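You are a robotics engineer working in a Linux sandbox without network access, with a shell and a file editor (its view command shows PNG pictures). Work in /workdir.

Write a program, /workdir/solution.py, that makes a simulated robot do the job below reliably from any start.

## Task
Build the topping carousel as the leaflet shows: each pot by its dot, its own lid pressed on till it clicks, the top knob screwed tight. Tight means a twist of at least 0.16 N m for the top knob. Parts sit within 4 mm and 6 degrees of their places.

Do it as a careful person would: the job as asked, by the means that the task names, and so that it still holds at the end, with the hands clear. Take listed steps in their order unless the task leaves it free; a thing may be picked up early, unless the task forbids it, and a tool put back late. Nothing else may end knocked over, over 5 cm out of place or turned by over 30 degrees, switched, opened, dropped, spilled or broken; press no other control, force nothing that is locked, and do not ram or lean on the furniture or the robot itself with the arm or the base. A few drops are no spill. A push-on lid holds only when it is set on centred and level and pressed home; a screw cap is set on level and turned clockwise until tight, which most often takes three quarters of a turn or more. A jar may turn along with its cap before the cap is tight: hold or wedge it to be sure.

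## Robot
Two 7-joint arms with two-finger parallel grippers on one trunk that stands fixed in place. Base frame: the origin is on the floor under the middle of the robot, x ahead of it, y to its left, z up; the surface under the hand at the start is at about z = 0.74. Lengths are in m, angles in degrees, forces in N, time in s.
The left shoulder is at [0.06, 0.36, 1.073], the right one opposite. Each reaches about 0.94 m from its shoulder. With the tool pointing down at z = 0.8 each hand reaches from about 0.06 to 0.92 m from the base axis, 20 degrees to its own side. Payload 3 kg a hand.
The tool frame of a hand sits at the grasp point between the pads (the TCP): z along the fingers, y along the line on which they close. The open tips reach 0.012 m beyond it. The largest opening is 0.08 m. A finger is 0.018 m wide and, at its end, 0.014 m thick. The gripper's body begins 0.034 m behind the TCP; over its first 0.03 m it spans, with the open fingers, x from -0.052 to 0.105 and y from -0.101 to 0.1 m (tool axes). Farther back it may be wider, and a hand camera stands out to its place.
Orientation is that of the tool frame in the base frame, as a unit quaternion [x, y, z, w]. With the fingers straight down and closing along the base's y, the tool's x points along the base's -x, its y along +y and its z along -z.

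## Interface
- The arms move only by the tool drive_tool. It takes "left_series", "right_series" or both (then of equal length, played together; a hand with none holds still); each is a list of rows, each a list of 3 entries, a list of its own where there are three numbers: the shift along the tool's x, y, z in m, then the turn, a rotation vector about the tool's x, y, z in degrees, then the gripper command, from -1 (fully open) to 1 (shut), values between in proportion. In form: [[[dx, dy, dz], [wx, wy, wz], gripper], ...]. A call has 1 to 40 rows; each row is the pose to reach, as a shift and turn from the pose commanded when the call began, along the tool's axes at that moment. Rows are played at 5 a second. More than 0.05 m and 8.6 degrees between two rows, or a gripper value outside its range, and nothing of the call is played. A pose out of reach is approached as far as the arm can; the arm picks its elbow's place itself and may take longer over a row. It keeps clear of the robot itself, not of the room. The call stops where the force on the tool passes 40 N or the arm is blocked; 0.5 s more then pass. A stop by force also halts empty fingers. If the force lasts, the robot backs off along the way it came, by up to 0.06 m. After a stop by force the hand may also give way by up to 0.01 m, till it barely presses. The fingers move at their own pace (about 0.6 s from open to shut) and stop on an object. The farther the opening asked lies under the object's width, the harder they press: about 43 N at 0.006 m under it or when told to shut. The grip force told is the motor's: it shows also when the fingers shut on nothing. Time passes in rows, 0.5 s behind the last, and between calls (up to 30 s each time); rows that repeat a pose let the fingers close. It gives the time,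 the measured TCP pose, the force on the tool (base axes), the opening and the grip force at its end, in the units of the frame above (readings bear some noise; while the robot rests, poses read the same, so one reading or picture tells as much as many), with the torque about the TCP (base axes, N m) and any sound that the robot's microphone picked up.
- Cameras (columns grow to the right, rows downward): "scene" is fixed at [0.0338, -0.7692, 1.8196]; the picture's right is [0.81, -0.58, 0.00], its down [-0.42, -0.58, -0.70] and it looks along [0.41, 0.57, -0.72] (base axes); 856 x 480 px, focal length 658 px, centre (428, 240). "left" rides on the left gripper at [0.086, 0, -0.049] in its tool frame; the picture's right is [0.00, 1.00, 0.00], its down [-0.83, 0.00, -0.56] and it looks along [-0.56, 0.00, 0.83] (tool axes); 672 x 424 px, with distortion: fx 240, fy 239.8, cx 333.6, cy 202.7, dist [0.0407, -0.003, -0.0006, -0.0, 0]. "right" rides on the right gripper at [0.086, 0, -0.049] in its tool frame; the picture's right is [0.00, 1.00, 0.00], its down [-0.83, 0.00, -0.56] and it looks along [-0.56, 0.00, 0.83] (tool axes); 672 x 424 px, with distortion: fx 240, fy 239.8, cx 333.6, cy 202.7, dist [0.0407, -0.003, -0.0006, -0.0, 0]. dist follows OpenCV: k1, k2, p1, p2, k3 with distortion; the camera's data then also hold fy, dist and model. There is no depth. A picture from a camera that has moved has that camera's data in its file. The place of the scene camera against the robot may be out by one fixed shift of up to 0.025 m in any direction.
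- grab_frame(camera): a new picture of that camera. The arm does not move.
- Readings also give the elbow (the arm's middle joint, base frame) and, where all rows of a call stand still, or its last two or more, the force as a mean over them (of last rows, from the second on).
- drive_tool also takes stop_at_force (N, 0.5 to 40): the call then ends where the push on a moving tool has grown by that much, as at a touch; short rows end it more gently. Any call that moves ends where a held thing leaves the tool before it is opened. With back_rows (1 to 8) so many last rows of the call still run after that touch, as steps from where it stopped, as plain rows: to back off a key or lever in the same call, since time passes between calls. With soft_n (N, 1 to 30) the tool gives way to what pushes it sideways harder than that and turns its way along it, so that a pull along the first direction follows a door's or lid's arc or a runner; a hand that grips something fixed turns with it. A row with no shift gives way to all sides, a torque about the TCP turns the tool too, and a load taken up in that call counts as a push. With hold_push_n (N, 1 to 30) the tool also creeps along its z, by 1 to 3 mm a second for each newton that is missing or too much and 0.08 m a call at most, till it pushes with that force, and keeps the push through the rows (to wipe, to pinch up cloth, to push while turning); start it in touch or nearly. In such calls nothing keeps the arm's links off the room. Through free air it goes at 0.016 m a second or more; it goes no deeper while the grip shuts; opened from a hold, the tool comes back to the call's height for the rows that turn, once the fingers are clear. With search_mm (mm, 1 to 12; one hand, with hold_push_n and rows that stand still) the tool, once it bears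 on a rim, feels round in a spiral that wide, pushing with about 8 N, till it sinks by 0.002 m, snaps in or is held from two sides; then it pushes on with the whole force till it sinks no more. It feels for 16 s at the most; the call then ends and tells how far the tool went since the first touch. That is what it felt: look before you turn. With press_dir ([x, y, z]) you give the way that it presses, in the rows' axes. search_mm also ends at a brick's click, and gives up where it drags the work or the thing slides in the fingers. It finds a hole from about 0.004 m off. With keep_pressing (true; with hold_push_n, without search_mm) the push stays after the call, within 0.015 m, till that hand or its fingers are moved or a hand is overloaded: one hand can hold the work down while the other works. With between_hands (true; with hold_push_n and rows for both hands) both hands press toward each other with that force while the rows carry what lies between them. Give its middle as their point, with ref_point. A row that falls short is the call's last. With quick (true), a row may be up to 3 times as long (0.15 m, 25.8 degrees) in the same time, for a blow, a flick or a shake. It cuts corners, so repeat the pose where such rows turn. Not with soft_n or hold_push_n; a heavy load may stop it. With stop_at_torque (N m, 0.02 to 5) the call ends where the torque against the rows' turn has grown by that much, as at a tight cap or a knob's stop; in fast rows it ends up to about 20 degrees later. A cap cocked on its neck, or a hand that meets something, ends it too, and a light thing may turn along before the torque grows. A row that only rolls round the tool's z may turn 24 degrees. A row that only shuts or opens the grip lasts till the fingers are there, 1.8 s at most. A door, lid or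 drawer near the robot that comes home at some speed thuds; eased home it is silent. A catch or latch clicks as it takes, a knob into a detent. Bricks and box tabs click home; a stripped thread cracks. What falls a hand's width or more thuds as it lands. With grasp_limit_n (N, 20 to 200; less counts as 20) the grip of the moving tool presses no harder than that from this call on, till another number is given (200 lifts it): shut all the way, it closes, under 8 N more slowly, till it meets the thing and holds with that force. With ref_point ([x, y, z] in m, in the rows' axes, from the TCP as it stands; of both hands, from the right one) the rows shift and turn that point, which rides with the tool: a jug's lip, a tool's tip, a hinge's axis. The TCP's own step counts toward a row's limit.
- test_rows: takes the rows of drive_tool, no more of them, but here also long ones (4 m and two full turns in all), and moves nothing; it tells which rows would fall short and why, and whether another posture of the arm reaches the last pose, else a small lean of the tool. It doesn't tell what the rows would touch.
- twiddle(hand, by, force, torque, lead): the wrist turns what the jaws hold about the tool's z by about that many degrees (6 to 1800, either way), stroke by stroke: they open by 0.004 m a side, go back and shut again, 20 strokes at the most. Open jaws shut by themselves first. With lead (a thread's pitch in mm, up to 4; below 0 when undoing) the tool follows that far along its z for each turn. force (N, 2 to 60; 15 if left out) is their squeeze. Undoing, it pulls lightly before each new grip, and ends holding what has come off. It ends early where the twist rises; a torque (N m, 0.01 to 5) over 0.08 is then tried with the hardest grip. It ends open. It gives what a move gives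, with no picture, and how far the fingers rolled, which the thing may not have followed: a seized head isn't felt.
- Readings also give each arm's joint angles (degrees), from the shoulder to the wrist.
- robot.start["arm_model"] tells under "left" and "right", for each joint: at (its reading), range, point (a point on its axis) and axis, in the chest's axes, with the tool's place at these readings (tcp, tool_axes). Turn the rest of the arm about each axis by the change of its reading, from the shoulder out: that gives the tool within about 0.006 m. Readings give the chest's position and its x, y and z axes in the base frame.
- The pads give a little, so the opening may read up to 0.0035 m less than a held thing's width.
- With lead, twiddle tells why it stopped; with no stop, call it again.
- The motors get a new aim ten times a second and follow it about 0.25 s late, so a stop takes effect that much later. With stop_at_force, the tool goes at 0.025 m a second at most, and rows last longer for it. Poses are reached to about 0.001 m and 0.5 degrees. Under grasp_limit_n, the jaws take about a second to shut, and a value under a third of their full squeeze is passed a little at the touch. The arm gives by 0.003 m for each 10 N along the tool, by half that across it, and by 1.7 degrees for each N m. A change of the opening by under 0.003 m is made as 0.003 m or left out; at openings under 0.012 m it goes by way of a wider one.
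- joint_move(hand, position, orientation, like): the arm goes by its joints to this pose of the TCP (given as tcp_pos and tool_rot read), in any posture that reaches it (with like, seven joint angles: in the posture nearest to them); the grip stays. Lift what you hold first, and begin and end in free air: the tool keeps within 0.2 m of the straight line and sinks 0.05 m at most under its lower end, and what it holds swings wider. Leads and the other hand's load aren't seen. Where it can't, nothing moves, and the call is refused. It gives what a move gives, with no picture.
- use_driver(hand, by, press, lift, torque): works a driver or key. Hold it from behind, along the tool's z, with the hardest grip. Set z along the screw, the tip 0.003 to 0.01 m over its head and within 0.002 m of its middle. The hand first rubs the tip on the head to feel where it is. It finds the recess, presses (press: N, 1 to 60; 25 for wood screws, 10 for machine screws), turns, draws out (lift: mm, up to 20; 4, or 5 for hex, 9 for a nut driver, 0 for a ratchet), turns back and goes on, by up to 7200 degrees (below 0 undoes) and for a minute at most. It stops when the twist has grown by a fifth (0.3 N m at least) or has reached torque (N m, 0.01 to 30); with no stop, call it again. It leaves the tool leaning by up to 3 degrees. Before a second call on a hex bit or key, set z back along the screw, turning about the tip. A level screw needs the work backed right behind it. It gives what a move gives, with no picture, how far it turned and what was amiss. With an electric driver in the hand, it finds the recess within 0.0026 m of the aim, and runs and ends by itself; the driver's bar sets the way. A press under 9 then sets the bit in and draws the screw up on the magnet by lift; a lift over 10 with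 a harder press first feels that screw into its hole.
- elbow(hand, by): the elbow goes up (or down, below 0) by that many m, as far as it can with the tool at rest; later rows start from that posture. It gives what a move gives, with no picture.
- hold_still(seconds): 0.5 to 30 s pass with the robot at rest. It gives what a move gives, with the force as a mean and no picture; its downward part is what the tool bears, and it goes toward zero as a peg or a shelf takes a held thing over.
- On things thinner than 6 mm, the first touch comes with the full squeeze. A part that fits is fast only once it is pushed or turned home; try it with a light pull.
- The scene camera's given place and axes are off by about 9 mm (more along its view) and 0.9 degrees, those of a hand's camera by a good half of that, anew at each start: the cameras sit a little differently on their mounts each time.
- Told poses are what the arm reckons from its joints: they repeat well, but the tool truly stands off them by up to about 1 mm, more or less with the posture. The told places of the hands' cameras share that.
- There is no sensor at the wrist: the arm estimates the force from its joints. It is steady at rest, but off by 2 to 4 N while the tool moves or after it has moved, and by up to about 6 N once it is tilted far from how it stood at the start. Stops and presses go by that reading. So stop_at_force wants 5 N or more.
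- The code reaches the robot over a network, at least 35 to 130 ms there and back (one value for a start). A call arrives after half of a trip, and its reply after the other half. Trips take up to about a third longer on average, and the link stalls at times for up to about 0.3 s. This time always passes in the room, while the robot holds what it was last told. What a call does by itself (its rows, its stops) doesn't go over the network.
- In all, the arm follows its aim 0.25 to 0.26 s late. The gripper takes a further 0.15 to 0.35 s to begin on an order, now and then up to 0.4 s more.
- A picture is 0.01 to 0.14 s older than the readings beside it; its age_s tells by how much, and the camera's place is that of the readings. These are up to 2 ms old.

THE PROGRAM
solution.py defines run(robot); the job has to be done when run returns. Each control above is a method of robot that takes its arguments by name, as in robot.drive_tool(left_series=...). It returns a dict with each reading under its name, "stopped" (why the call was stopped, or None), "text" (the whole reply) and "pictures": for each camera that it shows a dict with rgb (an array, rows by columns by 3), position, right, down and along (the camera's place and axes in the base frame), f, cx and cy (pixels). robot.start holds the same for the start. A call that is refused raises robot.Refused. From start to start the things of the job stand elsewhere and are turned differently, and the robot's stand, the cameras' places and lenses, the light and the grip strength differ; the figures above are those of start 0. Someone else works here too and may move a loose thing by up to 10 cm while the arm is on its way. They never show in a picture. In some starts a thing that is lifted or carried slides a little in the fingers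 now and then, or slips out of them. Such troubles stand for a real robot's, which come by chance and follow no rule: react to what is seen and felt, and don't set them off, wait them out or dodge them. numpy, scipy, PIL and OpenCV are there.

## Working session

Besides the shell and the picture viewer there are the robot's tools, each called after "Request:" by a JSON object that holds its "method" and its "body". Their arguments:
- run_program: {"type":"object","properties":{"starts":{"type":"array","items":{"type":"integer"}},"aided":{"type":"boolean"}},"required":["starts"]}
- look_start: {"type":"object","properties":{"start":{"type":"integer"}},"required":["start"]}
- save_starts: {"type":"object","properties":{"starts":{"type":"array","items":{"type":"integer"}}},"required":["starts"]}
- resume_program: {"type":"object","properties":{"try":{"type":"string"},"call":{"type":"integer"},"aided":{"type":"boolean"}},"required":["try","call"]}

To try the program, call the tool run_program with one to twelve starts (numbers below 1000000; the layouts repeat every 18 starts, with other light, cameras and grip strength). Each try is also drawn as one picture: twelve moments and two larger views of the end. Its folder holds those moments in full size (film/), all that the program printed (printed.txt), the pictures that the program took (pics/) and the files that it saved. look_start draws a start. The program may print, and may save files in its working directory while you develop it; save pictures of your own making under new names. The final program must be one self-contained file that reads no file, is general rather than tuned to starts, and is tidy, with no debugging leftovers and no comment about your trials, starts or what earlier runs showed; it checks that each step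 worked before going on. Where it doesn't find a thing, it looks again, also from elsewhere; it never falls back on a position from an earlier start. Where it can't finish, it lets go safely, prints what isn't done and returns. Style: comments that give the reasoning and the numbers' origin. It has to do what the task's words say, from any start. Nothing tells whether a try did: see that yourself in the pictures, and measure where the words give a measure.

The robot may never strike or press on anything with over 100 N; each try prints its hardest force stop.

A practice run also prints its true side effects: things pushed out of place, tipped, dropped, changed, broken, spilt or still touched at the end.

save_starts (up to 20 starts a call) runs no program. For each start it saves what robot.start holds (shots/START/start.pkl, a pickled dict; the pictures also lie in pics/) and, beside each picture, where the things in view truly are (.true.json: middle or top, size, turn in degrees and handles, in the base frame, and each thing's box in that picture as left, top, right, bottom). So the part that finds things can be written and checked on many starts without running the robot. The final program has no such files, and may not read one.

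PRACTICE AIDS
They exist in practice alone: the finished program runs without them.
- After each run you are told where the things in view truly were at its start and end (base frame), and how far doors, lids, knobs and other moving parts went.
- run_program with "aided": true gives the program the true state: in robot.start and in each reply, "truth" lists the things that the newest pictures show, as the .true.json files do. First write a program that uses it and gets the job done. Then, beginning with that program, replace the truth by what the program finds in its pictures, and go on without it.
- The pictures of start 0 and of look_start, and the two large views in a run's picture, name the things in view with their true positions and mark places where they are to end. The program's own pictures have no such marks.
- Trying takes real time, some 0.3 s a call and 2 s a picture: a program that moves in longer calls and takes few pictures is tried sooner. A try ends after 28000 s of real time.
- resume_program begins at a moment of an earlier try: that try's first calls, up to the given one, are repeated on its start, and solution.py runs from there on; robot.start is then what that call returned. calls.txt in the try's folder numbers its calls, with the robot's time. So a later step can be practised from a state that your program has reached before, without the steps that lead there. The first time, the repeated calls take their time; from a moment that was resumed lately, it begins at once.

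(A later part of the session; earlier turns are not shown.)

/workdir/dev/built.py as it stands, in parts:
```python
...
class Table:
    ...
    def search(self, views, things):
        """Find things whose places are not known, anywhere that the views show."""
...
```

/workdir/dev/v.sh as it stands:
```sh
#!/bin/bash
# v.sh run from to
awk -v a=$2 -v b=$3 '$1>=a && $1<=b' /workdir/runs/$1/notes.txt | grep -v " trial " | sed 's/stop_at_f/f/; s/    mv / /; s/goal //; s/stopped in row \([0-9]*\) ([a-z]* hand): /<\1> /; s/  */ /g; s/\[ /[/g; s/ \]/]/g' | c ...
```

Request:
{"method": "run_program", "body": {"starts": [0,5,7,8], "aided": true}}

```text
start 0: the program ran to its end; ended at 835 s after 456 calls; force stops 0; side effects: none; picture: runs/015_start0/film.png
truly, at the start (base frame, m): marble foot middle [0.622, 0.129, 0.829], turned 70.0 degrees; bearing ring middle [0.766, 0.548, 0.75], turned -90.0 degrees; turntable middle [0.606, 0.408, 0.764], turned -90.0 degrees; salsa pot middle [0.603, -0.144, 0.765], turned -90.0 degrees; sour cream pot middle [0.747, -0.064, 0.765], turned 23.0 degrees; guacamole pot middle [0.521, -0.062, 0.765], turned -90.0 degrees; cheese dip pot middle [0.685, -0.144, 0.765], turned -90.0 degrees; pickled onion pot middle [0.602, -0.049, 0.765], turned 31.0 degrees; sweet corn pot middle [0.521, -0.144, 0.765], turned -90.0 degrees; spacer column middle [0.406, 0.632, 0.77], turned -39.0 degrees; bottle tier middle [0.773, 0.39, 0.759], turned -90.0 degrees; red sauce bottle middle [0.833, 0.039, 0.785], turned -138.0 degrees; green sauce bottle middle [0.934, -0.163, 0.785], turned -77.0 degrees; red lid middle [0.589, -0.446, 0.747], turned -128.0 degrees; white lid middle [0.603, -0.226, 0.751],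 turned -90.0 degrees; green lid middle [0.738, -0.401, 0.747], turned -67.0 degrees
truly, at the end (base frame, m): marble foot middle [0.622, 0.129, 0.829], turned 70.0 degrees; turntable middle [0.622, 0.129, 0.796], turned -93.0 degrees; salsa pot middle [0.618, 0.043, 0.802], turned -93.0 degrees; sour cream pot middle [0.695, 0.081, 0.802], turned 20.0 degrees; guacamole pot middle [0.699, 0.168, 0.802], turned -94.0 degrees; cheese dip pot middle [0.627, 0.216, 0.802], turned -144.0 degrees; pickled onion pot middle [0.55, 0.176, 0.802], turned -42.0 degrees; sweet corn pot middle [0.545, 0.09, 0.802], turned -59.0 degrees; spacer column middle [0.406, 0.632, 0.77], turned -39.0 degrees; bottle tier middle [0.773, 0.39, 0.759], turned -90.0 degrees; red sauce bottle middle [0.833, 0.039, 0.785], turned -138.0 degrees; green sauce bottle middle [0.934, -0.163, 0.785], turned -77.0 degrees; red lid middle [0.589, -0.446, 0.747], turned -128.0 degrees; white lid middle [0.713, -0.054, 0.751], turned 156.0 degrees; green lid middle [0.699, 0.168, 0.82], turned 104.0 degrees; orange lid middle [0.627, 0.216, 0.82], turned -31.0 degrees
yellow pot: it slipped out of the fingers
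green lid: a pose was out of reach
green lid: a pose was out of reach
green lid: a pose was out of reach
green lid: a pose was out of reach
white lid: a pose was out of reach
white lid: a pose was out of reach
white lid: a pose was out of reach
white lid: a pose was out of reach
white lid: a pose was out of reach
white lid: a pose was out of reach
Not done: white lid, red lid, spacer, tier, knob, green bottle, red bottle

start 5: the program ran to its end; ended at 638 s after 338 calls; force stops 0; side effects: none; picture: runs/015_start5/film.png
truly, at the start (base frame, m): marble foot middle [0.613, 0.324, 0.829], turned 160.0 degrees; bearing ring middle [0.715, 0.874, 0.746], turned 90.0 degrees; turntable middle [0.606, 0.608, 0.764], turned -90.0 degrees; salsa pot middle [0.603, 0.056, 0.765], turned -90.0 degrees; sour cream pot middle [0.704, 0.128, 0.765], turned 105.0 degrees; guacamole pot middle [0.411, 0.139, 0.761], turned -154.0 degrees; cheese dip pot middle [0.685, 0.056, 0.765], turned -90.0 degrees; pickled onion pot middle [0.59, 0.153, 0.765], turned -67.0 degrees; sweet corn pot middle [0.521, 0.056, 0.765], turned -90.0 degrees; spacer column middle [0.536, 0.847, 0.77], turned -41.0 degrees; bottle tier middle [0.773, 0.59, 0.759], turned -90.0 degrees; red sauce bottle middle [0.78, 0.228, 0.785], turned 65.0 degrees; green sauce bottle middle [0.867, 0.039, 0.785], turned 170.0 degrees; red lid middle [0.554, -0.224, 0.747], turned -92.0 degrees; white lid middle [0.603, -0.026, 0.751], turned -90.0 degrees; green lid middle [0.685, -0.108, 0.751], turned -90.0 degrees
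truly, at the end (base frame, m): marble foot middle [0.613, 0.324, 0.829], turned 160.0 degrees; turntable middle [0.613, 0.324, 0.796], turned -94.0 degrees; salsa pot middle [0.607, 0.238, 0.802], turned -72.0 degrees; sour cream pot middle [0.685, 0.275, 0.802], turned 104.0 degrees; guacamole pot middle [0.69, 0.362, 0.802], turned -126.0 degrees; cheese dip pot middle [0.619, 0.41, 0.802], turned -61.0 degrees; pickled onion pot middle [0.541, 0.372, 0.802], turned -9.0 degrees; sweet corn pot middle [0.536, 0.286, 0.802], turned -96.0 degrees; spacer column middle [0.613, 0.324, 0.846], turned -41.0 degrees; bottle tier middle [0.773, 0.59, 0.759], turned -90.0 degrees; red sauce bottle middle [0.78, 0.228, 0.785], turned 65.0 degrees; green sauce bottle middle [0.867, 0.039, 0.785], turned 170.0 degrees; red lid middle [0.607, 0.238, 0.82], turned -174.0 degrees; white lid middle [0.685, 0.275, 0.82], turned -89.0 degrees; green lid middle [0.69, 0.362, 0.82], turned -129.0 degrees; orange lid middle [0.619, 0.41, 0.82], turned -30.0 degrees
red lid: something has been moved
spacer: it does not sit in its place
spacer: no hand could get at it
spacer: no hand could get at it
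spacer: no hand could get at it
spacer: no hand could get at it
spacer: no hand could get at it
Not done: spacer, tier, knob, green bottle, red bottle

start 7: the program ran to its end; ended at 801 s after 433 calls; force stops 0; side effects: ca lid green is still touched; picture: runs/015_start7/film.png
truly, at the start (base frame, m): marble foot middle [0.599, 0.333, 0.829], turned 15.0 degrees; bearing ring middle [0.563, 0.881, 0.746], turned -6.0 degrees; turntable middle [0.606, 0.608, 0.764], turned -90.0 degrees; salsa pot middle [0.597, 0.061, 0.765], turned -91.0 degrees; sour cream pot middle [0.68, 0.142, 0.765], turned -91.0 degrees; guacamole pot middle [0.5, 0.155, 0.765], turned -76.0 degrees; cheese dip pot middle [0.679, 0.06, 0.765], turned -91.0 degrees; pickled onion pot middle [0.598, 0.143, 0.765], turned -91.0 degrees; sweet corn pot middle [0.515, 0.062, 0.765], turned -91.0 degrees; spacer column middle [0.369, 0.796, 0.77], turned -62.0 degrees; bottle tier middle [0.773, 0.59, 0.759], turned -90.0 degrees; red sauce bottle middle [0.776, 0.121, 0.789], turned 117.0 degrees; green sauce bottle middle [0.776, 0.229, 0.785], turned 135.0 degrees; red lid middle [0.513, -0.102, 0.751], turned -91.0 degrees; white lid middle [0.596, -0.021, 0.751], turned -91.0 degrees; green lid middle [0.763, -0.186, 0.747], turned 154.0 degrees
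truly, at the end (base frame, m): marble foot middle [0.599, 0.333, 0.829], turned 15.0 degrees; turntable middle [0.598, 0.333, 0.796], turned -97.0 degrees; salsa pot middle [0.587, 0.246, 0.802], turned -97.0 degrees; sour cream pot middle [0.668, 0.28, 0.802], turned -97.0 degrees; guacamole pot middle [0.679, 0.367, 0.802], turned -90.0 degrees; cheese dip pot middle [0.61, 0.418, 0.802], turned 138.0 degrees; pickled onion pot middle [0.529, 0.385, 0.802], turned 28.0 degrees; sweet corn pot middle [0.519, 0.299, 0.802], turned -98.0 degrees; spacer column middle [0.369, 0.796, 0.77], turned -62.0 degrees; bottle tier middle [0.773, 0.59, 0.759], turned -90.0 degrees; red sauce bottle middle [0.401, 0.131, 0.785], turned 137.0 degrees; green sauce bottle middle [0.776, 0.229, 0.785], turned 135.0 degrees; red lid middle [0.512, -0.102, 0.751], turned -91.0 degrees; white lid middle [0.595, -0.021, 0.751], turned -91.0 degrees; green lid middle [0.326, 0.47, 1.142], turned -73.0 degrees; orange lid middle [0.61, 0.418, 0.82], turned -55.0 degrees
purple pot: something has been moved
green lid: it slipped out of the fingers
green lid: no hand could get at it
green lid: it did not click
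green lid: it did not click
green lid: it did not go into its seat
green lid: it did not go into its seat
Not done: green lid, white lid, red lid, spacer, tier, knob, green bottle, red bottle

start 8: the program ran to its end; ended at 852 s after 470 calls; force stops 0; side effects: none; picture: runs/015_start8/film.png
truly, at the start (base frame, m): marble foot middle [0.682, 0.302, 0.829], turned -89.0 degrees; bearing ring middle [0.644, 0.838, 0.746], turned -174.0 degrees; turntable middle [0.656, 0.558, 0.764], turned -90.0 degrees; salsa pot middle [0.653, 0.006, 0.765], turned -90.0 degrees; sour cream pot middle [0.746, 0.103, 0.765], turned -143.0 degrees; guacamole pot middle [0.408, 0.163, 0.761], turned 165.0 degrees; cheese dip pot middle [0.735, 0.006, 0.765], turned -90.0 degrees; pickled onion pot middle [0.653, 0.088, 0.765], turned -90.0 degrees; sweet corn pot middle [0.571, 0.006, 0.765], turned -90.0 degrees; spacer column middle [0.468, 0.695, 0.77], turned -168.0 degrees; bottle tier middle [0.823, 0.54, 0.759], turned -90.0 degrees; red sauce bottle middle [0.53, 0.275, 0.785], turned -27.0 degrees; green sauce bottle middle [0.913, 0.203, 0.785], turned 117.0 degrees; red lid middle [0.59, -0.297, 0.747], turned -50.0 degrees; white lid middle [0.653, -0.076, 0.751], turned -90.0 degrees; green lid middle [0.735, -0.158, 0.751], turned -90.0 degrees
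truly, at the end (base frame, m): marble foot middle [0.682, 0.302, 0.829], turned -89.0 degrees; turntable middle [0.683, 0.303, 0.796], turned -94.0 degrees; salsa pot middle [0.675, 0.216, 0.802], turned -28.0 degrees; sour cream pot middle [0.754, 0.254, 0.802], turned -146.0 degrees; guacamole pot middle [0.761, 0.34, 0.802], turned -157.0 degrees; cheese dip pot middle [0.688, 0.389, 0.802], turned -62.0 degrees; pickled onion pot middle [0.611, 0.351, 0.802], turned -92.0 degrees; sweet corn pot middle [0.604, 0.265, 0.802], turned -97.0 degrees; spacer column middle [0.683, 0.303, 0.846], turned -168.0 degrees; bottle tier middle [0.683, 0.302, 0.89], turned -94.0 degrees; red sauce bottle middle [0.418, 0.27, 0.785], turned -27.0 degrees; green sauce bottle middle [0.913, 0.203, 0.785], turned 117.0 degrees; red lid middle [0.675, 0.216, 0.82], turned -60.0 degrees; white lid middle [0.754, 0.254, 0.82], turned -89.0 degrees; green lid middle [0.761, 0.34, 0.82], turned -69.0 degrees; orange lid middle [0.688, 0.389, 0.82], turned -30.0 degrees
red pot: something has been moved
red lid: a pose was out of reach
red lid: a pose was out of reach
red lid: a pose was out of reach
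red lid: a pose was out of reach
red lid: it slipped out of the fingers
knob: no hand could get at it
knob: no hand could get at it
knob: no hand could get at it
knob: no hand could get at it
knob: no hand could get at it
knob: no hand could get at it
Not done: knob, green bottle, red bottle
```

```bash
cd /workdir && for s in 0 8; do echo "== $s"; grep -B2 "TROUBLE.*out of reach" runs/015_start$s/notes.txt | grep -E "grips|out of reach, app" | sed 's/  */ /g; s/out of reach, approached as far as the arm can//' | cut -c1-260 | head -12; done; echo == 7; grep -E "TROUBLE" runs/015_start7/notes.txt | cut -c1-70;  grep -E "TROUBLE" runs/015_start8/notes.txt | cut -c1-70 | head -8; grep -E "INSPECT spacer|confirm spacer" runs/015_start5/notes.txt
```

```text
== 0
264 493.1 mv r goal [0.6978 0.1672 0.9354] 70/15 err [ 10.7 -120. 0.4] F [-0.3 -1. -0.1] w 0.0541 j [164 -83 -93 77 -80 74 -10] right hand : row 16 (row 16: joint 1 at its end (1 is at the shoulder); short by 0.03 m and 0.0 degrees)
283 527.2 mv r goal [0.698 0.1678 0.936 ] 70/15 err [ 9.1 -123.9 0.4] F [ 0.4 0.6 -0.3] w 0.0548 j [164 -84 -92 76 -78 76 -20] right hand : row 15 (row 15: joint 1 at its end (1 is at the shoulder); short by 0.004 m and 0.0 degrees)
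302 564.2 mv r goal [0.6979 0.1676 0.9356] 70/15 err [ 7.8 -116. -0.7] F [ 1.6 0.7 -0.1] w 0.0546 j [164 -85 -90 80 -90 77 21] right hand : row 16 (row 16: joint 1 at its end (1 is at the shoulder); short by 0.027 m and 6.0 degrees)
321 597.9 mv r goal [0.6981 0.168 0.9356] 70/15 err [ 7.7 -118.3 -0.6] F [ 0.2 0.6 -0.1] w 0.0546 j [164 -83 -93 77 -81 74 -8] right hand : row 16 (row 16: joint 1 at its end (1 is at the shoulder); short by 0.029 m and 1.0 degrees)
380 713.9 mv r goal [0.6956 0.0805 0.9036] 150/0 err [-19.8 -68.1 -25.6] F [ 0.8 0.3 -0.9] w 0.055 j [164 -87 -92 80 -87 88 -87] right hand : row 10 (row 10: joint 1 at its end (1 is at the shoulder); short by 0.018 m and 0.0 degrees)
381 714.7 grips white lid [(0.49, 'right', 0.0, 100.0, 130.0), (0.57, 'right', 0.0, 70.0, 130.0)]
382 717.0 mv r goal [0.6756 0.0122 0.9623] 100/0 err [ 1.1 -1.8 -32.4] F [ 0.9 0.3 -2.1] w 0.0701 j [164 -80 -92 78 -80 90 -59] right hand : row 5 (row 5: joint 1 at its end (1 is at the shoulder); short by 0.005 m and 3.0 degrees)|heard: thud
383 717.8 grips white lid [(0.67, 'right', 0.0, 50.0, 110.0), (0.73, 'right', 0.0, 200.0, 180.0)]
384 719.3 mv r goal [0.6766 0.0089 1.0188] 50/0 err [ 1.4 -2. -65.1] F [-0.4 -1.6 -0.4] w 0.0701 j [164 -77 -93 78 -76 90 -50] right hand : row 2 (row 2: joint 1 at its end (1 is at the shoulder); short by 0.004 m and 3.0 degrees)
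407 757.1 mv r goal [0.6952 0.0805 0.904 ] 180/0 err [ 10.3 -91.5 -60.2] F [ 0.2 -1.2 -1.8] w 0.0541 j [164 -91 -92 74 -90 88 -68] right hand : row 5 (row 5: joint 1 at its end (1 is at the shoulder); short by 0.015 m and 7.0 degrees)
426 785.7 mv r goal [0.6958 0.0802 0.9055] 120/15 err [ 5.7 -53.6 -36.2] F [-0.3 -0.5 -0.6] w 0.0546 j [164 -90 -92 73 -78 79 -52] right hand : row 4 (row 4: joint 1 at its end (1 is at the shoulder); short by 0.011 m and 2.0 degrees)
445 814.3 mv r goal [0.6956 0.0803 0.9032] 90/0 err [ 11.8 -94. -61. ] F [-0.3 -0.3 -1.6] w 0.055 j [164 -94 -88 74 -95 90 -26] right hand : row 2 (row 2: joint 1 at its end (1 is at the shoulder); short by 0.005 m and 0.0 degrees)
== 8
309 566.2 mv r goal [0.675 0.2159 0.9062] 60/15 err [ -20.9 -132. -30.8] F [-0.1 0.8 -2.9] w 0.0551 j [164 -90 -92 84 -88 73 -11] right hand : row 14 (row 14: joint 1 at its end (1 is at the shoulder); short by 0.019 m and 2.0 degrees)
327 597.6 mv r goal [0.6749 0.216 0.906 ] 30/15 err [ -21.4 -131.3 -30. ] F [ 0.9 0.1 -0.6] w 0.0548 j [ 164 -94 -89 88 -102 78 29] right hand : row 14 (row 14: joint 1 at its end (1 is at the shoulder); short by 0.018 m and 2.0 degrees)
345 629.6 mv r goal [0.675 0.216 0.9061] 210/-15 err [ -27.7 -173.9 -40.7] F [-0.8 0. -0.2] w 0.0551 j [ 164 -91 -90 90 -106 92 -85] right hand : row 15 (row 15: joint 1 at its end (1 is at the shoulder); short by 0.012 m and 3.0 degrees)
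363 661.6 mv r goal [0.6748 0.2155 0.9058] 60/15 err [ -21.4 -135.6 -31.2] F [-0.9 -0.1 -3. ] w 0.0544 j [164 -91 -92 83 -85 74 -24] right hand : row 14 (row 14: joint 1 at its end (1 is at the shoulder); short by 0.022 m and 4.0 degrees)
== 7
 91  170.6 TROUBLE purple pot something has been moved
269  511.6 TROUBLE green lid it slipped out of the fingers
291  559.4 TROUBLE green lid no hand could get at it
309  596.9 TROUBLE green lid it did not click
334  642.0 TROUBLE green lid it did not click
381  714.2 TROUBLE green lid it did not go into its seat
430  794.1 TROUBLE green lid it did not go into its seat
159  277.5 TROUBLE red pot something has been moved
309  566.2 TROUBLE red lid a pose was out of reach
327  597.6 TROUBLE red lid a pose was out of reach
345  629.6 TROUBLE red lid a pose was out of reach
363  661.6 TROUBLE red lid a pose was out of reach
381  692.5 TROUBLE red lid it slipped out of the fingers
457  829.7 TROUBLE knob no hand could get at it
459  832.7 TROUBLE knob no hand could get at it
309  581.1 confirm spacer [0.537  0.847  0.7386] [ 1.1 -0.3 -0.7] yaw 0.0 tilt 0.0 e 0.57 c 0.72
311  583.8 confirm spacer [0.5372 0.8467 0.7378] [ 0.2 -0.3 -0.8] yaw 0.0 tilt 0.0 e 0.44 c 0.73
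324  610.5 confirm spacer [0.6119 0.3195 0.814 ] [-1.4 -5.2 -2. ] yaw -0.4 tilt 4.9 e 0.60 c 0.46
324  610.5 INSPECT spacer True [-1.4 -5.2 -2. ] tilt 4.9 turn 0.0
```

```bash
cd /workdir && for s in 0 8; do echo "== $s"; grep -E "mv r" runs/015_start$s/notes.txt | sed 's/  */ /g; s/err.* j \[/j [/; s/mv r goal//; s/\] stop.*/]/' | awk '{n=$1} {print}' | python3 -c "
import sys,re
prev=None;out=[]
for l in sys.stdin:
    j=[int(x) for x in re.search(r'j \[([^\]]*)\]',l).group(1).split()]
    if prev and abs(j[0]-prev[0][0])+abs(j[2]-prev[0][2])>55 and (abs(j[0])>60 or abs(j[2])>70): out+= [prev[1][:90].strip(),l[:90].strip(),'']
    prev=j,l
print('\n'.join(out[:12]))"; done; dev/v.sh 015_start7 262 310 170| grep -v "confirm turntable\|dots"
```

```text
== 0
121 224.1  [ 0.33 -0.55 1.15] -20/0 j [ 14 -54 -35 143 -28 86 14]
159 297.1  [ 0.7481 -0.0651 0.853 ] 150/0 j [ 73 -10 -65 136 -12 49 -52]

232 425.4  [0.5481 0.1746 0.9258] -30/0 j [ 85 55 -55 80 46 69 56]
233 429.8  [ 0.33 -0.55 1.15] -20/0 j [ 103 51 -149 144 24 83 -39]

263 489.2  [ 0.7379 -0.3999 0.9354] 70/15 j [ 129 -44 -126 98 -25 51 -62]
264 493.1  [0.6978 0.1672 0.9354] 70/15 j [164 -83 -93 77 -80 74 -10] right hand out of re

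265 494.2  [0.7085 0.0472 0.9558] 70/15 j [164 -81 -92 76 -79 75 -10]
266 498.3  [ 0.7386 -0.4007 0.8312] 70/15 j [ 117 -83 -103 94 -73 66 -43]

== 8
262 471.5  [ 0.33 -0.55 1.15] -20/0 j [ 7 -51 -31 144 -24 83 9]
302 555.0  [ 0.5908 -0.2959 0.8329] 130/15 j [ 124 -46 -120 121 -38 50 -102]

308 562.8  [ 0.5889 -0.2948 0.7869] 130/15 j [ 128 -51 -125 120 -42 46 -100]
309 566.2  [0.675 0.2159 0.9062] 60/15 j [164 -90 -92 84 -88 73 -11] right hand out of rea

310 567.4  [0.6541 0.0839 0.9062] 78/15 j [164 -86 -92 84 -84 74 -11]
311 571.0  [ 0.5892 -0.295 0.8322] 118/15 j [ 110 -80 -100 120 -72 72 -73]

326 594.0  [ 0.5914 -0.2942 0.7869] 80/15 j [ 110 -74 -110 124 -79 52 -34]
327 597.6  [0.6749 0.216 0.906 ] 30/15 j [ 164 -94 -89 88 -102 78 29] right hand out of re

262 499.8 confirm green lid [0.3976 0.0692 0.7384] [-2.1 -0.9 0.8] yaw -0.0 tilt 0.0 e 0.74 c 0.47
263 503.2 l [0.3976 0.0692 0.7754] -190/15 err [-0.2 -0.6 -0.4] F [-0.3 0.6 -0.7] w 0.0702 j [154 -48 -122 133 -51 48 -118] f=7 
264 503.2 confirm green lid [0.398 0.0692 0.7397] [0.3 0.1 1.3] yaw -0.0 tilt 0.0 e 0.69 c 0.88
265 504.9 l [0.398 0.0692 0.7576] -190/15 err [-0.5 -0.8 -0.] F [-1.4 0.7 0.6] w 0.0702 j [154 -52 -122 132 -56 48 -116] f=7 
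266 506.7 l [0.3979 0.0691 0.7576] -190/15 err [-0.4 -0.7 -0.] F [-1.5 0.8 0.5] w 0.0542 j [154 -52 -122 132 -56 48 -116] 
267 507.9 l [0.3978 0.069 0.7876] -190/15 err [0.1 -0.6 -0.3] F [-0.7 -0.8 -1.3] w 0.0542 j [150 -50 -118 134 -53 51 -117] 
268 510.0 l [0.3978 0.0689 0.9626] -190/15 err [-0.8 -0.4 0.3] F [-1. -0.3 -1.9] w 0.0542 j [129 -42 -86 134 -35 69 -123] 
269 511.6 l [0.6762 0.3692 0.9626] -160/15 err [-187.5 -202.3 0.7] F [-0.3 0.9 -1.] w 0 j [119 -43 -91 128 -36 72 -129] heard: thud|<5> the held thing left the tool; the 
269 511.6 TROUBLE green lid it slipped out of the fingers
270 512.8 l [0.4887 0.1669 0.9633] -180/15 err [0.3 0.2 -0.2] F [-0.3 1.2 -1.4] w 0.0159 j [119 -42 -91 128 -36 72 -129] 
271 513.8 l [0.4887 0.1669 0.9633] -180/15 err [0.3 0.2 -0.2] F [-0.2 1.2 -1.2] w 0.0159 j [119 -42 -91 128 -36 72 -129] 
271 513.8 ===== green lid
271 513.8 find green lid
272 515.5 l [0.4888 0.167 1.0132] -180/15 err [0. 0. 0.1] F [-1.6 -0.1 -0.2] w 0.0795 j [115 -42 -84 125 -33 78 -130] 
273 520.9 l [0.4455 0.1868 1.0303] -24/-15 err [0.4 -0.1 0.2] F [0.2 -0.9 -1.1] w 0.0795 j [74 -15 -48 134 -10 72 9] 
275 524.9 l [0.5161 0.2064 1.0303] -124/-15 err [-0. 0. -0.1] F [-2.1 -1.3 -0.8] w 0.0795 j [85 -18 -59 135 -37 58 -77] 
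276 524.9 found green lid [0.7134 0.1675 0.7439] 2.022e-17 0.5043
276 524.9 grips green lid []
276 524.9 grips green lid []
276 524.9 grips green lid []
276 524.9 grips green lid []
276 524.9 grips green lid []
276 524.9 grips green lid []
276 524.9 grips green lid []
276 524.9 grips green lid []
276 524.9 grips green lid []
276 524.9 grips red bottle [(1.87, 'right', 35.0, 60.0, 80.0), (1.92, 'right', 35.0, 30.0, 80.0)]
276 524.9 tight route 0.005
277 532.7 l [0.33 0.47 1.15] 0/0 err [0.2 -0.3 -0.5] F [0.9 -1.1 -0.4] w 0.0795 j [25 -62 -32 148 -28 90 8] 
277 532.7 tight route 0.005
278 538.7 r [0.7758 0.1204 0.9042] 60/35 err [-2. 1. -1.6] F [2. 1.1 1.1] w 0.0368 j [29 58 6 64 23 29 -46] 
279 538.7 confirm red bottle [0.7763 0.1204 0.7441] [0.5 -0. -0.1] yaw 0.0 tilt 0.0 e 0.67 c 0.63
280 541.7 r [0.7763 0.1204 0.8561] 60/35 err [-2.1 0.4 -1.1] F [1.8 1.3 1.] w 0.0368 j [28 64 8 61 23 26 -48] f=7 
281 541.7 confirm red bottle [0.7761 0.1208 0.7443] [-0.2 0.4 0.2] yaw 0.0 tilt 0.0 e 0.64 c 0.58
282 543.8 r [0.7761 0.1208 0.8293] 60/35 err [-1.5 0.8 -0.3] F [2.7 1.9 1.4] w 0.0368 j [28 67 8 59 23 25 -48] f=7 
283 545.8 r [0.7758 0.1209 0.8293] 60/35 err [-1.1 0.6 -0.3] F [3. 1.8 1.6] w 0.0203 j [28 67 8 59 23 25 -48] 
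284 547.1 r [0.7757 0.121 0.8592] 60/35 err [-1.6 0.6 -0.6] F [1.2 0.7 0.2] w 0.0203 j [28 63 8 61 22 26 -48] 
285 550.5 r [0.4 0.1299 0.8997] 80/35 err [-1.2 -0.2 -0.4] F [2.3 1.5 0.4] w 0.0203 j [11 26 48 134 40 -4 -70] 
287 553.8 r [0.3998 0.1299 0.8367] 80/35 err [-1.1 -0.7 0.2] F [0.1 1.1 0.3] w 0.0203 j [12 38 47 132 35 -13 -72] f=7 
288 556.6 r [0.3996 0.1298 0.8207] 80/35 err [-0.5 -0.2 4.1] F [0.9 1.9 1.4] w 0.0203 j [12 40 46 131 34 -14 -72] f=6 <11> touch
289 558.0 r [0.3996 0.1298 0.8248] 80/35 err [-0.5 -0.2 -0.] F [0.9 2.2 1.4] w 0.0362 j [12 40 46 131 34 -14 -72] 
290 559.4 r [0.3996 0.1298 0.8998] 80/35 err [-0.8 -0.6 0.1] F [2.3 0.8 0.] w 0.0362 j [10 26 48 134 37 -4 -68] 
291 559.4 confirm red bottle [0.4005 0.1293 0.7395] [1.2 -0.3 -0.5] yaw 20.3 tilt 0.0 e 0.63 c 0.70
291 559.4 TROUBLE green lid no hand could get at it
292 561.2 r [0.3994 0.1297 0.8998] 80/35 err [-0.6 -0.4 -0.] F [2.3 0.8 0.] w 0.0522 j [10 26 48 134 37 -4 -68] 
293 562.5 r [0.3993 0.1296 0.96] 80/35 err [-0.8 -0.3 0.3] F [1.3 1. 0.3] w 0.0522 j [8 15 51 135 39 5 -64] 
293 562.5 ===== green lid
293 562.5 grips green lid [(5.37, 'left', -15.0, -100.0, -30.0)]
293 562.5 tight route 0.005
294 566.9 r [0.33 -0.55 1.15] -20/0 err [-0.5 0.3 0.1] F [0.8 2.3 0.] w 0.0522 j [-49 -43 10 145 7 78 -22] 
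294 566.9 tight route 0.005
295 570.9 l [0.7134 0.1675 0.8868] -100/-15 err [-1.2 -2.6 0.7] F [-2.4 0.5 0.4] w 0.0696 j [52 44 -39 94 14 53 -88] 
296 572.1 l [0.7134 0.1675 0.8368] -100/-15 err [-0.5 -1.9 0.9] F [-0.8 0.1 0.6] w 0.0696 j [50 49 -37 93 16 49 -88] 
297 572.1 confirm green lid [0.7151 0.1656 0.7449] [1.7 -1.9 1.] yaw -0.0 tilt 0.0 e 0.42 c 0.88
298 575.5 l [0.7151 0.1656 0.7819] -100/-15 err [-0.5 -2.9 1.] F [-0.8 0.1 0.5] w 0.0696 j [48 54 -33 91 17 45 -87] f=7 
299 575.5 confirm green lid [0.7151 0.1663 0.745] [0.1 0.8 0.1] yaw -0.0 tilt 0.0 e 0.39 c 0.88
300 577.4 l [0.7151 0.1663 0.7629] -100/-15 err [-0.2 0.2 0.2] F [-0.4 -0.7 0.4] w 0.0696 j [46 56 -32 90 18 44 -87] f=7 
301 579.2 l [0.7151 0.1664 0.7629] -100/-15 err [-0.1 0.1 0.1] F [-0.5 -0.4 0.5] w 0.0551 j [46 56 -32 90 18 44 -87] 
302 580.4 l [0.7151 0.1664 0.7929] -100/-15 err [-0.1 0.2 0.4] F [-0.5 -0.4 -1.2] w 0.0551 j [48 54 -34 92 18 46 -88] 
303 581.6 l [0.7151 0.1664 0.843] -100/-15 err [-0.2 1. 0.] F [-1.3 -1.1 -1.1] w 0.0551 j [49 48 -36 92 15 50 -88] 
304 584.6 l [0.6765 0.3693 0.9058] -30/-15 err [0.6 0.7 -0.5] F [-0.7 -0.1 -1.7] w 0.0551 j [44 43 -52 98 27 68 -47] 
305 584.6 in hand green lid [-1.1 -1.4 -3.3] lean -1.6 e 0.37
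305 584.6 confirm green pot [0.6778 0.3691 0.7799] [1.1 -0.5 -0.6] yaw -2.7 tilt 0.0 e 0.54 c 0.90
306 587.8 l [0.6793 0.3698 0.8522] -30/-15 err [0.4 0.6 0.2] F [-0.4 0.8 1.4] w 0.0551 j [42 49 -49 98 30 64 -48] f=7 
307 591.1 l [0.6794 0.3699 0.8295] -30/-15 err [1.7 0.3 9.] F [-1.5 -0.1 1.6] w 0.0551 j [41 50 -48 98 31 63 -48] f=6 <14> touch
308 594.8 l [0.6794 0.3699 0.8175] -30/-15 err [1.5 -0.4 18.2] F [0.1 -1.2 2.] w 0.0551 j [41 50 -47 98 31 62 -47] f=22 <15> touch
309 596.9 l [0.6794 0.3699 0.8175] -30/-15 err [1.1 -0.2 18.] F [-1.2 0.5 1.2] w 0.0551 j [41 50 -47 98 31 62 -47] f=12 <7> touch
309 596.9 TROUBLE green lid it did not click
310 598.3 l [0.6794 0.3699 0.9085] -30/-15 err [0. 0.6 -0.8] F [-0.6 0.4 -0.7] w 0.0551 j [43 42 -50 98 25 68 -46] 
```

```bash
cd /workdir && grep -B4 "TROUBLE yellow pot it slipped" runs/015_start0/notes.txt | sed 's/  */ /g' | cut -c1-150; grep -A9 "TROUBLE yellow pot it slipped" runs/015_start0/notes.txt | grep -E "found|confirm"; grep -B4 "TROUBLE red lid it slipped" runs/015_start8/notes.txt | sed 's/  */ /g'| cut -c1-150;  grep -A24 "TROUBLE red lid it slipped" runs/015_start8/notes.txt | grep -E "found|confirm"; python3 - <<'E'
import pickle
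s,c=pickle.load(open('runs/015_start7/calls.pkl','rb'))
for i in (265,268,273,275,296):
    print(i+1,c[i][0],[t for t in c[i][2].get('truth',[]) if 'green lid' in t['name']])
print(sum('truth' in x[2] for x in c),len(c))
E
```

```text
 76 142.0 mv l goal [ 0.5212 -0.1442 0.7769] -40/-0 err [ 0. -0.2 -0.1] F [-1.1 -0.6 -1. ] w 0.0501 j [50 47 -2 93 3 40 6] 
 77 143.2 mv l goal [ 0.5212 -0.1442 0.8069] -40/-0 err [ 0.6 -0.2 -0.3] F [-1.2 -2.1 -3.7] w 0.0501 j [50 44 -2 94 2 42 6] 
 78 144.4 mv l goal [ 0.5213 -0.1442 0.8569] -40/-0 err [ 0.2 -0.2 -0.2] F [-0.5 -0.9 -3.8] w 0.0501 j [50 38 -2 95 2 47 7] 
 79 146.4 mv l goal [0.5463 0.0848 0.8894] 20/0 err [ -5.4 -55.3 -8.2] F [-0.1 -1.7 1.3] w 0.021 j [ 47 22 -13 120 8 38 35] stopped in row 7 (left han
 79 146.4 TROUBLE yellow pot it slipped out of the fingers
378 687.3 mv r goal [ 0.5966 -0.2969 0.7565] 30/15 err [-0.8 0.4 0.1] F [ 0. -0.2 -1.6] w 0.0696 j [ 116 -67 -119 126 -96 41 31] stop_at_f=7 
379 689.2 mv r goal [ 0.5964 -0.2968 0.7565] 30/15 err [ 0.2 -0.2 0.3] F [ 1.1 -1.9 -0.6] w 0.0551 j [ 116 -67 -119 126 -95 41 30] 
380 690.4 mv r goal [ 0.5965 -0.2968 0.7866] 30/15 err [-0.1 -0.3 -0.7] F [-0.6 0. -2.5] w 0.0551 j [ 114 -65 -115 128 -91 42 29] 
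381 692.5 mv r goal [0.6751 0.2161 0.906 ] 30/15 err [ -45.6 -297.1 -69.5] F [ 1.8 0.4 -0.8] w 0 j [ 142 -67 -110 112 -85 53 42] stopped in row 8 (rig
381 692.5 TROUBLE red lid it slipped out of the fingers
387  701.0 found red lid [ 0.6344 -0.1112  0.7434] 2.246e-16 0.8016
390  711.3 confirm red lid [ 0.6348 -0.1114  0.7429] [ 0.5 -0.2 -0.5] yaw 0.0 tilt 0.0 e 0.71 c 0.87
392  714.3 confirm red lid [ 0.6343 -0.1116  0.7438] [-0.5 -0.2  0.9] yaw 0.0 tilt 0.0 e 0.65 c 0.88
266 drive_tool [{'name': 'green lid', 'centre': [0.4, 0.069, 0.748], 'size': [0.056, 0.056, 0.015], 'yaw': 154.0, 'tilt': 0, 'foot_top_z': [0.74, 0.755]}]
269 drive_tool [{'name': 'green lid', 'centre': [0.744, 0.148, 0.772], 'size': [0.056, 0.056, 0.015], 'yaw': 72.0, 'tilt': 90, 'foot_top_z': [0.732, 0.812]}]
274 grab_frame [{'name': 'green lid', 'centre': [0.716, 0.167, 0.755], 'size': [0.056, 0.056, 0.015], 'yaw': -12.0, 'tilt': 173, 'foot_top_z': [0.743, 0.767]}]
276 grab_frame [{'name': 'green lid', 'centre': [0.716, 0.167, 0.755], 'size': [0.056, 0.056, 0.015], 'yaw': -12.0, 'tilt': 173, 'foot_top_z': [0.743, 0.767]}]
297 grab_frame [{'name': 'green lid', 'centre': [0.716, 0.167, 0.755], 'size': [0.056, 0.056, 0.015], 'yaw': -12.0, 'tilt': 173, 'foot_top_z': [0.743, 0.767]}]
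433 433
```

```bash
cd /workdir; ls; ls dev dev/src; wc -l dev/src/*; cat dev/src/10_head.py dev/src/20_shapes.py
```

```text
dev
pics
runs
shots
solution.py
start0
dev:
build.py
built.py
debug.py
g1.py
g2.py
g3.py
geo.py
k1.py
kin.py
left0.png
left1.png
lib.py
logm.py
m.png
m0.npy
m0r.npy
m2.png
mini.py
mont.py
right0.png
right1.png
scene0.png
scene1.png
src
survey.py
t1.py
t2.py
t3.py
t4.py
t5.py
t6.py
v.sh

dev/src:
10_head.py
20_shapes.py
30_vision.py
40_arm.py
50_table.py
60_job.py
   72 dev/src/10_head.py
  176 dev/src/20_shapes.py
  317 dev/src/30_vision.py
  180 dev/src/40_arm.py
  271 dev/src/50_table.py
  494 dev/src/60_job.py
 1510 total
"""Builds the topping carousel of the leaflet.

Order of the leaflet: bearing ring, turntable, six pots, six lids, spacer column,
bottle tier, knob, two bottles.

Everything is found with the hand cameras. Each part has a small model of its edges,
which is fitted to the pictures. The same fit, over views from several sides, tells how
each camera sits on its mount. A part is looked at again just before it is gripped,
in the fingers just before it is set down, and once more after the hand has left it.

Lengths are in m and angles in degrees. The sizes of parts and hand were measured in
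hand-camera pictures and by the grip's opening, unless the robot's description gives them.
"""
import collections
import contextlib
import itertools

import cv2
import numpy as np
from scipy.linalg import block_diag
from scipy.spatial.transform import Rotation

TABLE_Z = 0.74           # given with the robot
TRAY_FLOOR = 0.004       # the trays' floors lie this far above the table
TRAY_RIM = 0.009         # and their rims this far
UP = np.array([0.0, 0.0, 1.0])


class Trouble(Exception):
    """A step went wrong in a way that a fresh look and another try may mend."""


def about_z(degrees):
    return Rotation.from_euler("z", degrees, degrees=True).as_matrix()


def heading(degrees):
    return np.array([np.cos(np.radians(degrees)), np.sin(np.radians(degrees)), 0.0])


def bearing(vector):
    return np.degrees(np.arctan2(vector[1], vector[0]))


def wrap(degrees, period=360):
    return (degrees + period / 2) % period - period / 2


def apart(a, b):
    """Distance between two places, seen from above."""
    return float(np.hypot(a[0] - b[0], a[1] - b[1]))


def at_height(place, z):
    return np.array([place[0], place[1], z])


def ramp(x, zero, one):
    return np.clip((x - zero) / (one - zero), 0, 1)


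def tool_rotation(yaw, pitch):
    """The tool's axes, with the jaws closing along a level line.

    At yaw 0 and pitch 0 the fingers point down and the camera is on the robot's side.
    A pitch above 0 lowers the camera; one below 0 lifts it over the fingertips.
    """
    yaw, pitch = np.broadcast_arrays(yaw, pitch)
    turn = Rotation.from_euler("ZY", np.stack([yaw, -pitch], -1), degrees=True)
    return turn.as_matrix() @ np.diag([-1.0, 1.0, -1.0])


# ---------------------------------------------------------------------------- the parts

# The turntable's dots, counter-clockwise from its own x axis, as the leaflet draws them.
DOTS = ("orange", "purple", "yellow", "red", "white", "green")
WELL_CIRCLE, DOT_CIRCLE = 0.087, 0.047
TIER_WELL = 0.054        # from the tier's bore to either bottle well


def circle(radius, z, x=0.0, y=0.0, start=0.0, sweep=360.0):
    """Points and tangents along a level circle or arc."""
    count = max(4, int(np.clip(radius / 0.0008, 16, 90) * sweep / 360))
    angle = np.radians(start + (np.arange(count) + 0.5) * sweep / count)
    cos, sin = np.cos(angle), np.sin(angle)
    return np.c_[x + radius * cos, y + radius * sin, z + 0 * cos, -sin, cos, 0 * cos]


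def hidden(points, eye, cylinders):
    """Which points are hidden from the eye by upright cylinders (x, y, r, low, high)."""
    x, y, radius, low, high = cylinders.T
    ray = eye - points
    rise = np.where(abs(ray[:, 2:]) < 1e-6, 1e-6, ray[:, 2:])
    ends = (low - points[:, 2:]) / rise, (high - 2e-4 - points[:, 2:]) / rise
    first, last = np.maximum(np.minimum(*ends), 0), np.minimum(np.maximum(*ends), 1)
    dx, dy = x - points[:, :1], y - points[:, 1:2]
    nearest = (dx * ray[:, :1] + dy * ray[:, 1:2]) / ((ray[:, :2] ** 2).sum(1)[:, None] + 1e-12)
    nearest = np.minimum(np.maximum(nearest, first), last)
    miss = np.hypot(dx - nearest * ray[:, :1], dy - nearest * ray[:, 1:2])
    return ((first < last) & (miss < radius - 2e-4)).any(1)


class Shape:
    """A part's form, with the origin in the middle of its underside.

    profile: (radius, height) of its turned body; edges: its sharp edges;
    core: (radius, height) of level discs that show its colour;
    grip: height of the TCP when it is held; width: the opening read then.
    """

    def __init__(self, profile, edges, core, grip=0.0, width=0.0, plates=()):
        self.profile, self.edges, self.core = np.array(profile), np.vstack(edges), core
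        self.grip, self.width = grip, width
        self.walls = np.array([(*a, *b) for a, b in itertools.pairwise(profile)
                               if b[1] - a[1] > 0.003])
        steps = [(0, 0, r0 + (r1 - r0) * (i + (r1 < r0)) / n,
                  z0 + (z1 - z0) * i / n, z0 + (z1 - z0) * (i + 1) / n)
                 for r0, z0, r1, z1 in self.walls
                 for n in [1 if r0 == r1 else 4] for i in range(n)]
        self.cylinders = np.array(steps + list(plates))
        self.height = self.profile[-1, 1]
        self.radius = max(self.profile[:, 0].max(), np.hypot(*self.edges[:, :2].T).max())

    def grip_at(self, pitch):
        """A leaning finger dips with its corner, so the TCP has to be that much higher."""
        lean = np.radians(abs(pitch))
        return self.grip + 0.009 * np.sin(lean) - 0.012 * (1 - np.cos(lean))

    def outline(self, eye):
        """Points and tangents of the edges and silhouettes that show from this eye."""
        parts = [self.edges]
        distance, azimuth = np.hypot(*eye[:2]), np.arctan2(eye[1], eye[0])
        for r0, z0, r1, z1 in self.walls:
            slope = (r1 - r0) / (z1 - z0)
            cosine = (r0 + slope * (eye[2] - z0)) / max(distance, 1e-6)
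            if abs(cosine) < 0.95:
                along = np.linspace(0.15, 0.85, int(np.clip((z1 - z0) / 0.003, 3, 16)))
                radius, z = r0 + (r1 - r0) * along, z0 + (z1 - z0) * along
                for angle in azimuth + np.arccos(cosine) * np.array([-1, 1]):
                    cos, sin = np.cos(angle), np.sin(angle)
                    parts.append(np.c_[radius * cos, radius * sin, z,
                                       np.tile([slope * cos, slope * sin, 1], (len(z), 1))])
        parts = np.vstack(parts)
        return parts[~hidden(parts[:, :3], eye, self.cylinders)]

    def skin(self):
        """Points on the faces that a hand coming from above could meet."""
        points = [circle(r, z)[:, :3] for r, z in self.profile[1:]]
        for x, y, radius, low, high in self.cylinders:
            points += [circle(r, high, x, y)[::2, :3] for r in np.arange(radius, 0, -0.02)]
            points += [circle(radius, z, x, y)[::2, :3] for z in np.arange(high, low, -0.02)[1:]]
        return np.vstack(points)


def around(radius, size, z):
    return [circle(size, z, *(radius * heading(60 * i))[:2]) for i in range(6)]


BORE = 0.0053
TIER_SIDES = np.array([(x, y, 0.014, 1, 0, 0) for x in np.linspace(-0.05, 0.05, 16)
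                       for y in (-0.027, 0.027)])
SHAPES = {
    "foot": Shape([(0.0943, 0), (0.0943, 0.024), (0.005, 0.024), (0.005, 0.166),
                   (0.004, 0.166), (0.004, 0.179)],
                  [circle(0.0943, 0.024)], [(0.085, 0.024)]),
    "ring": Shape([(0.027, 0), (0.027, 0.012)],
                  [circle(0.027, 0), circle(0.027, 0.012), circle(BORE, 0.012)],
                  [(0.023, 0.012)], grip=0.0148, width=0.0517),
    "turntable": Shape([(0.12, 0), (0.12, 0.014), (0.017, 0.014), (0.017, 0.04)],
                       [circle(0.12, 0.014), circle(0.017, 0.04), circle(BORE, 0.04),
                        *around(WELL_CIRCLE, 0.0245, 0.014), *around(DOT_CIRCLE, 0.0083, 0.014)],
                       [(0.11, 0.014)], grip=0.0295, width=0.0338),
    "pot": Shape([(0.0228, 0), (0.0263, 0.0323), (0.0244, 0.0323), (0.0244, 0.043)],
                 [circle(0.0228, 0), circle(0.0263, 0.0323), circle(0.0244, 0.043),
                  circle(0.0218, 0.043)],
                 [(0.019, 0.012), (0.021, 0.04)], grip=0.034, width=0.0502),
    "lid": Shape([(0.028, 0), (0.028, 0.015)], [circle(0.028, 0), circle(0.028, 0.015)],
                 [(0.024, 0.015)], grip=0.016, width=0.054),
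    "spacer": Shape([(0.013, 0), (0.013, 0.06)],
                    [circle(0.013, 0), circle(0.013, 0.06), circle(BORE, 0.06)],
                    [(0.01, 0.01), (0.01, 0.03), (0.01, 0.055)], grip=0.045, width=0.025),
    "tier": Shape([(0.013, 0.014), (0.013, 0.03)],
                  [circle(0.013, 0.03), circle(BORE, 0.03), TIER_SIDES,
                   circle(0.019, 0.014, TIER_WELL), circle(0.019, 0.014, -TIER_WELL),
                   circle(0.027, 0.014, 0.053, 0, -90, 180), circle(0.027, 0.014, -0.053, 0, 90, 180)],
                  [(0.024, 0.014)], grip=0.0285, width=0.025,
                  plates=[(x, 0, 0.027, 0, 0.014) for x in np.linspace(-0.053, 0.053, 7)]),
    "knob": Shape([(0.0157, 0), (0.0157, 0.023), (0.0087, 0.0284)],
                  [circle(0.0157, 0), circle(0.0157, 0.023), circle(0.0087, 0.0284)],
                  [(0.012, 0.01), (0.012, 0.023)], grip=0.016, width=0.0313),
    "bottle": Shape([(0.018, 0), (0.018, 0.054), (0.0088, 0.069), (0.0088, 0.076),
                     (0.0098, 0.076), (0.0098, 0.09)],
                    [circle(0.018, 0), circle(0.018, 0.018), circle(0.018, 0.042),
                     circle(0.0098, 0.09)],
                    [(0.012, 0.008), (0.012, 0.055), (0.007, 0.082)], grip=0.082, width=0.0204),
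}
SKINS = {kind: shape.skin() for kind, shape in SHAPES.items()}


class Thing:
    """One part and what is known of its whereabouts."""

    def __init__(self, kind, colour):
        self.kind, self.colour, self.shape = kind, colour, SHAPES[kind]
        self.name = f"{colour} {kind}" if kind in ("pot", "lid", "bottle") else kind
        self.pos, self.rot = None, np.eye(3)
        self.done = self.doubted = False

    @property
    def yaw(self):
        return bearing(self.rot[:, 0])

    @property
    def top(self):
        return self.pos[2] + self.shape.height

    @property
    def tilt(self):
        return np.degrees(np.arccos(min(self.rot[2, 2], 1)))

    def to_base(self, points):
        return self.pos + np.asarray(points) @ self.rot.T

    def cylinders(self):
        own = self.shape.cylinders
        axes = self.to_base(own[:, [0, 1, 4]])
        return np.c_[axes[:, :2], own[:, 2], own[:, 3:] + self.pos[2]]

    def outline(self, view, others=()):
        """Edge points and tangents that this view should show, in the base frame."""
        own = self.shape.outline((view.eye - self.pos) @ self.rot)
        points, tangents = self.to_base(own[:, :3]), own[:, 3:] @ self.rot.T
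        keep = view.sees(points) & self.in_the_open(points, view, others)
        return points[keep], tangents[keep]

    def in_plain_view(self, view, others):
        whole = self.shape.outline((view.eye - self.pos) @ self.rot)
        return len(self.outline(view, others)[0]) > 0.7 * len(whole)

    def in_the_open(self, points, view, others):
        screens = [other.cylinders() for other in others if other is not self
                   and other.pos is not None
                   and apart(other.pos, self.pos) < other.shape.radius + self.shape.radius + 0.12]
        if not screens:
            return np.ones(len(points), bool)
        return ~hidden(points, view.eye, np.vstack(screens))
```

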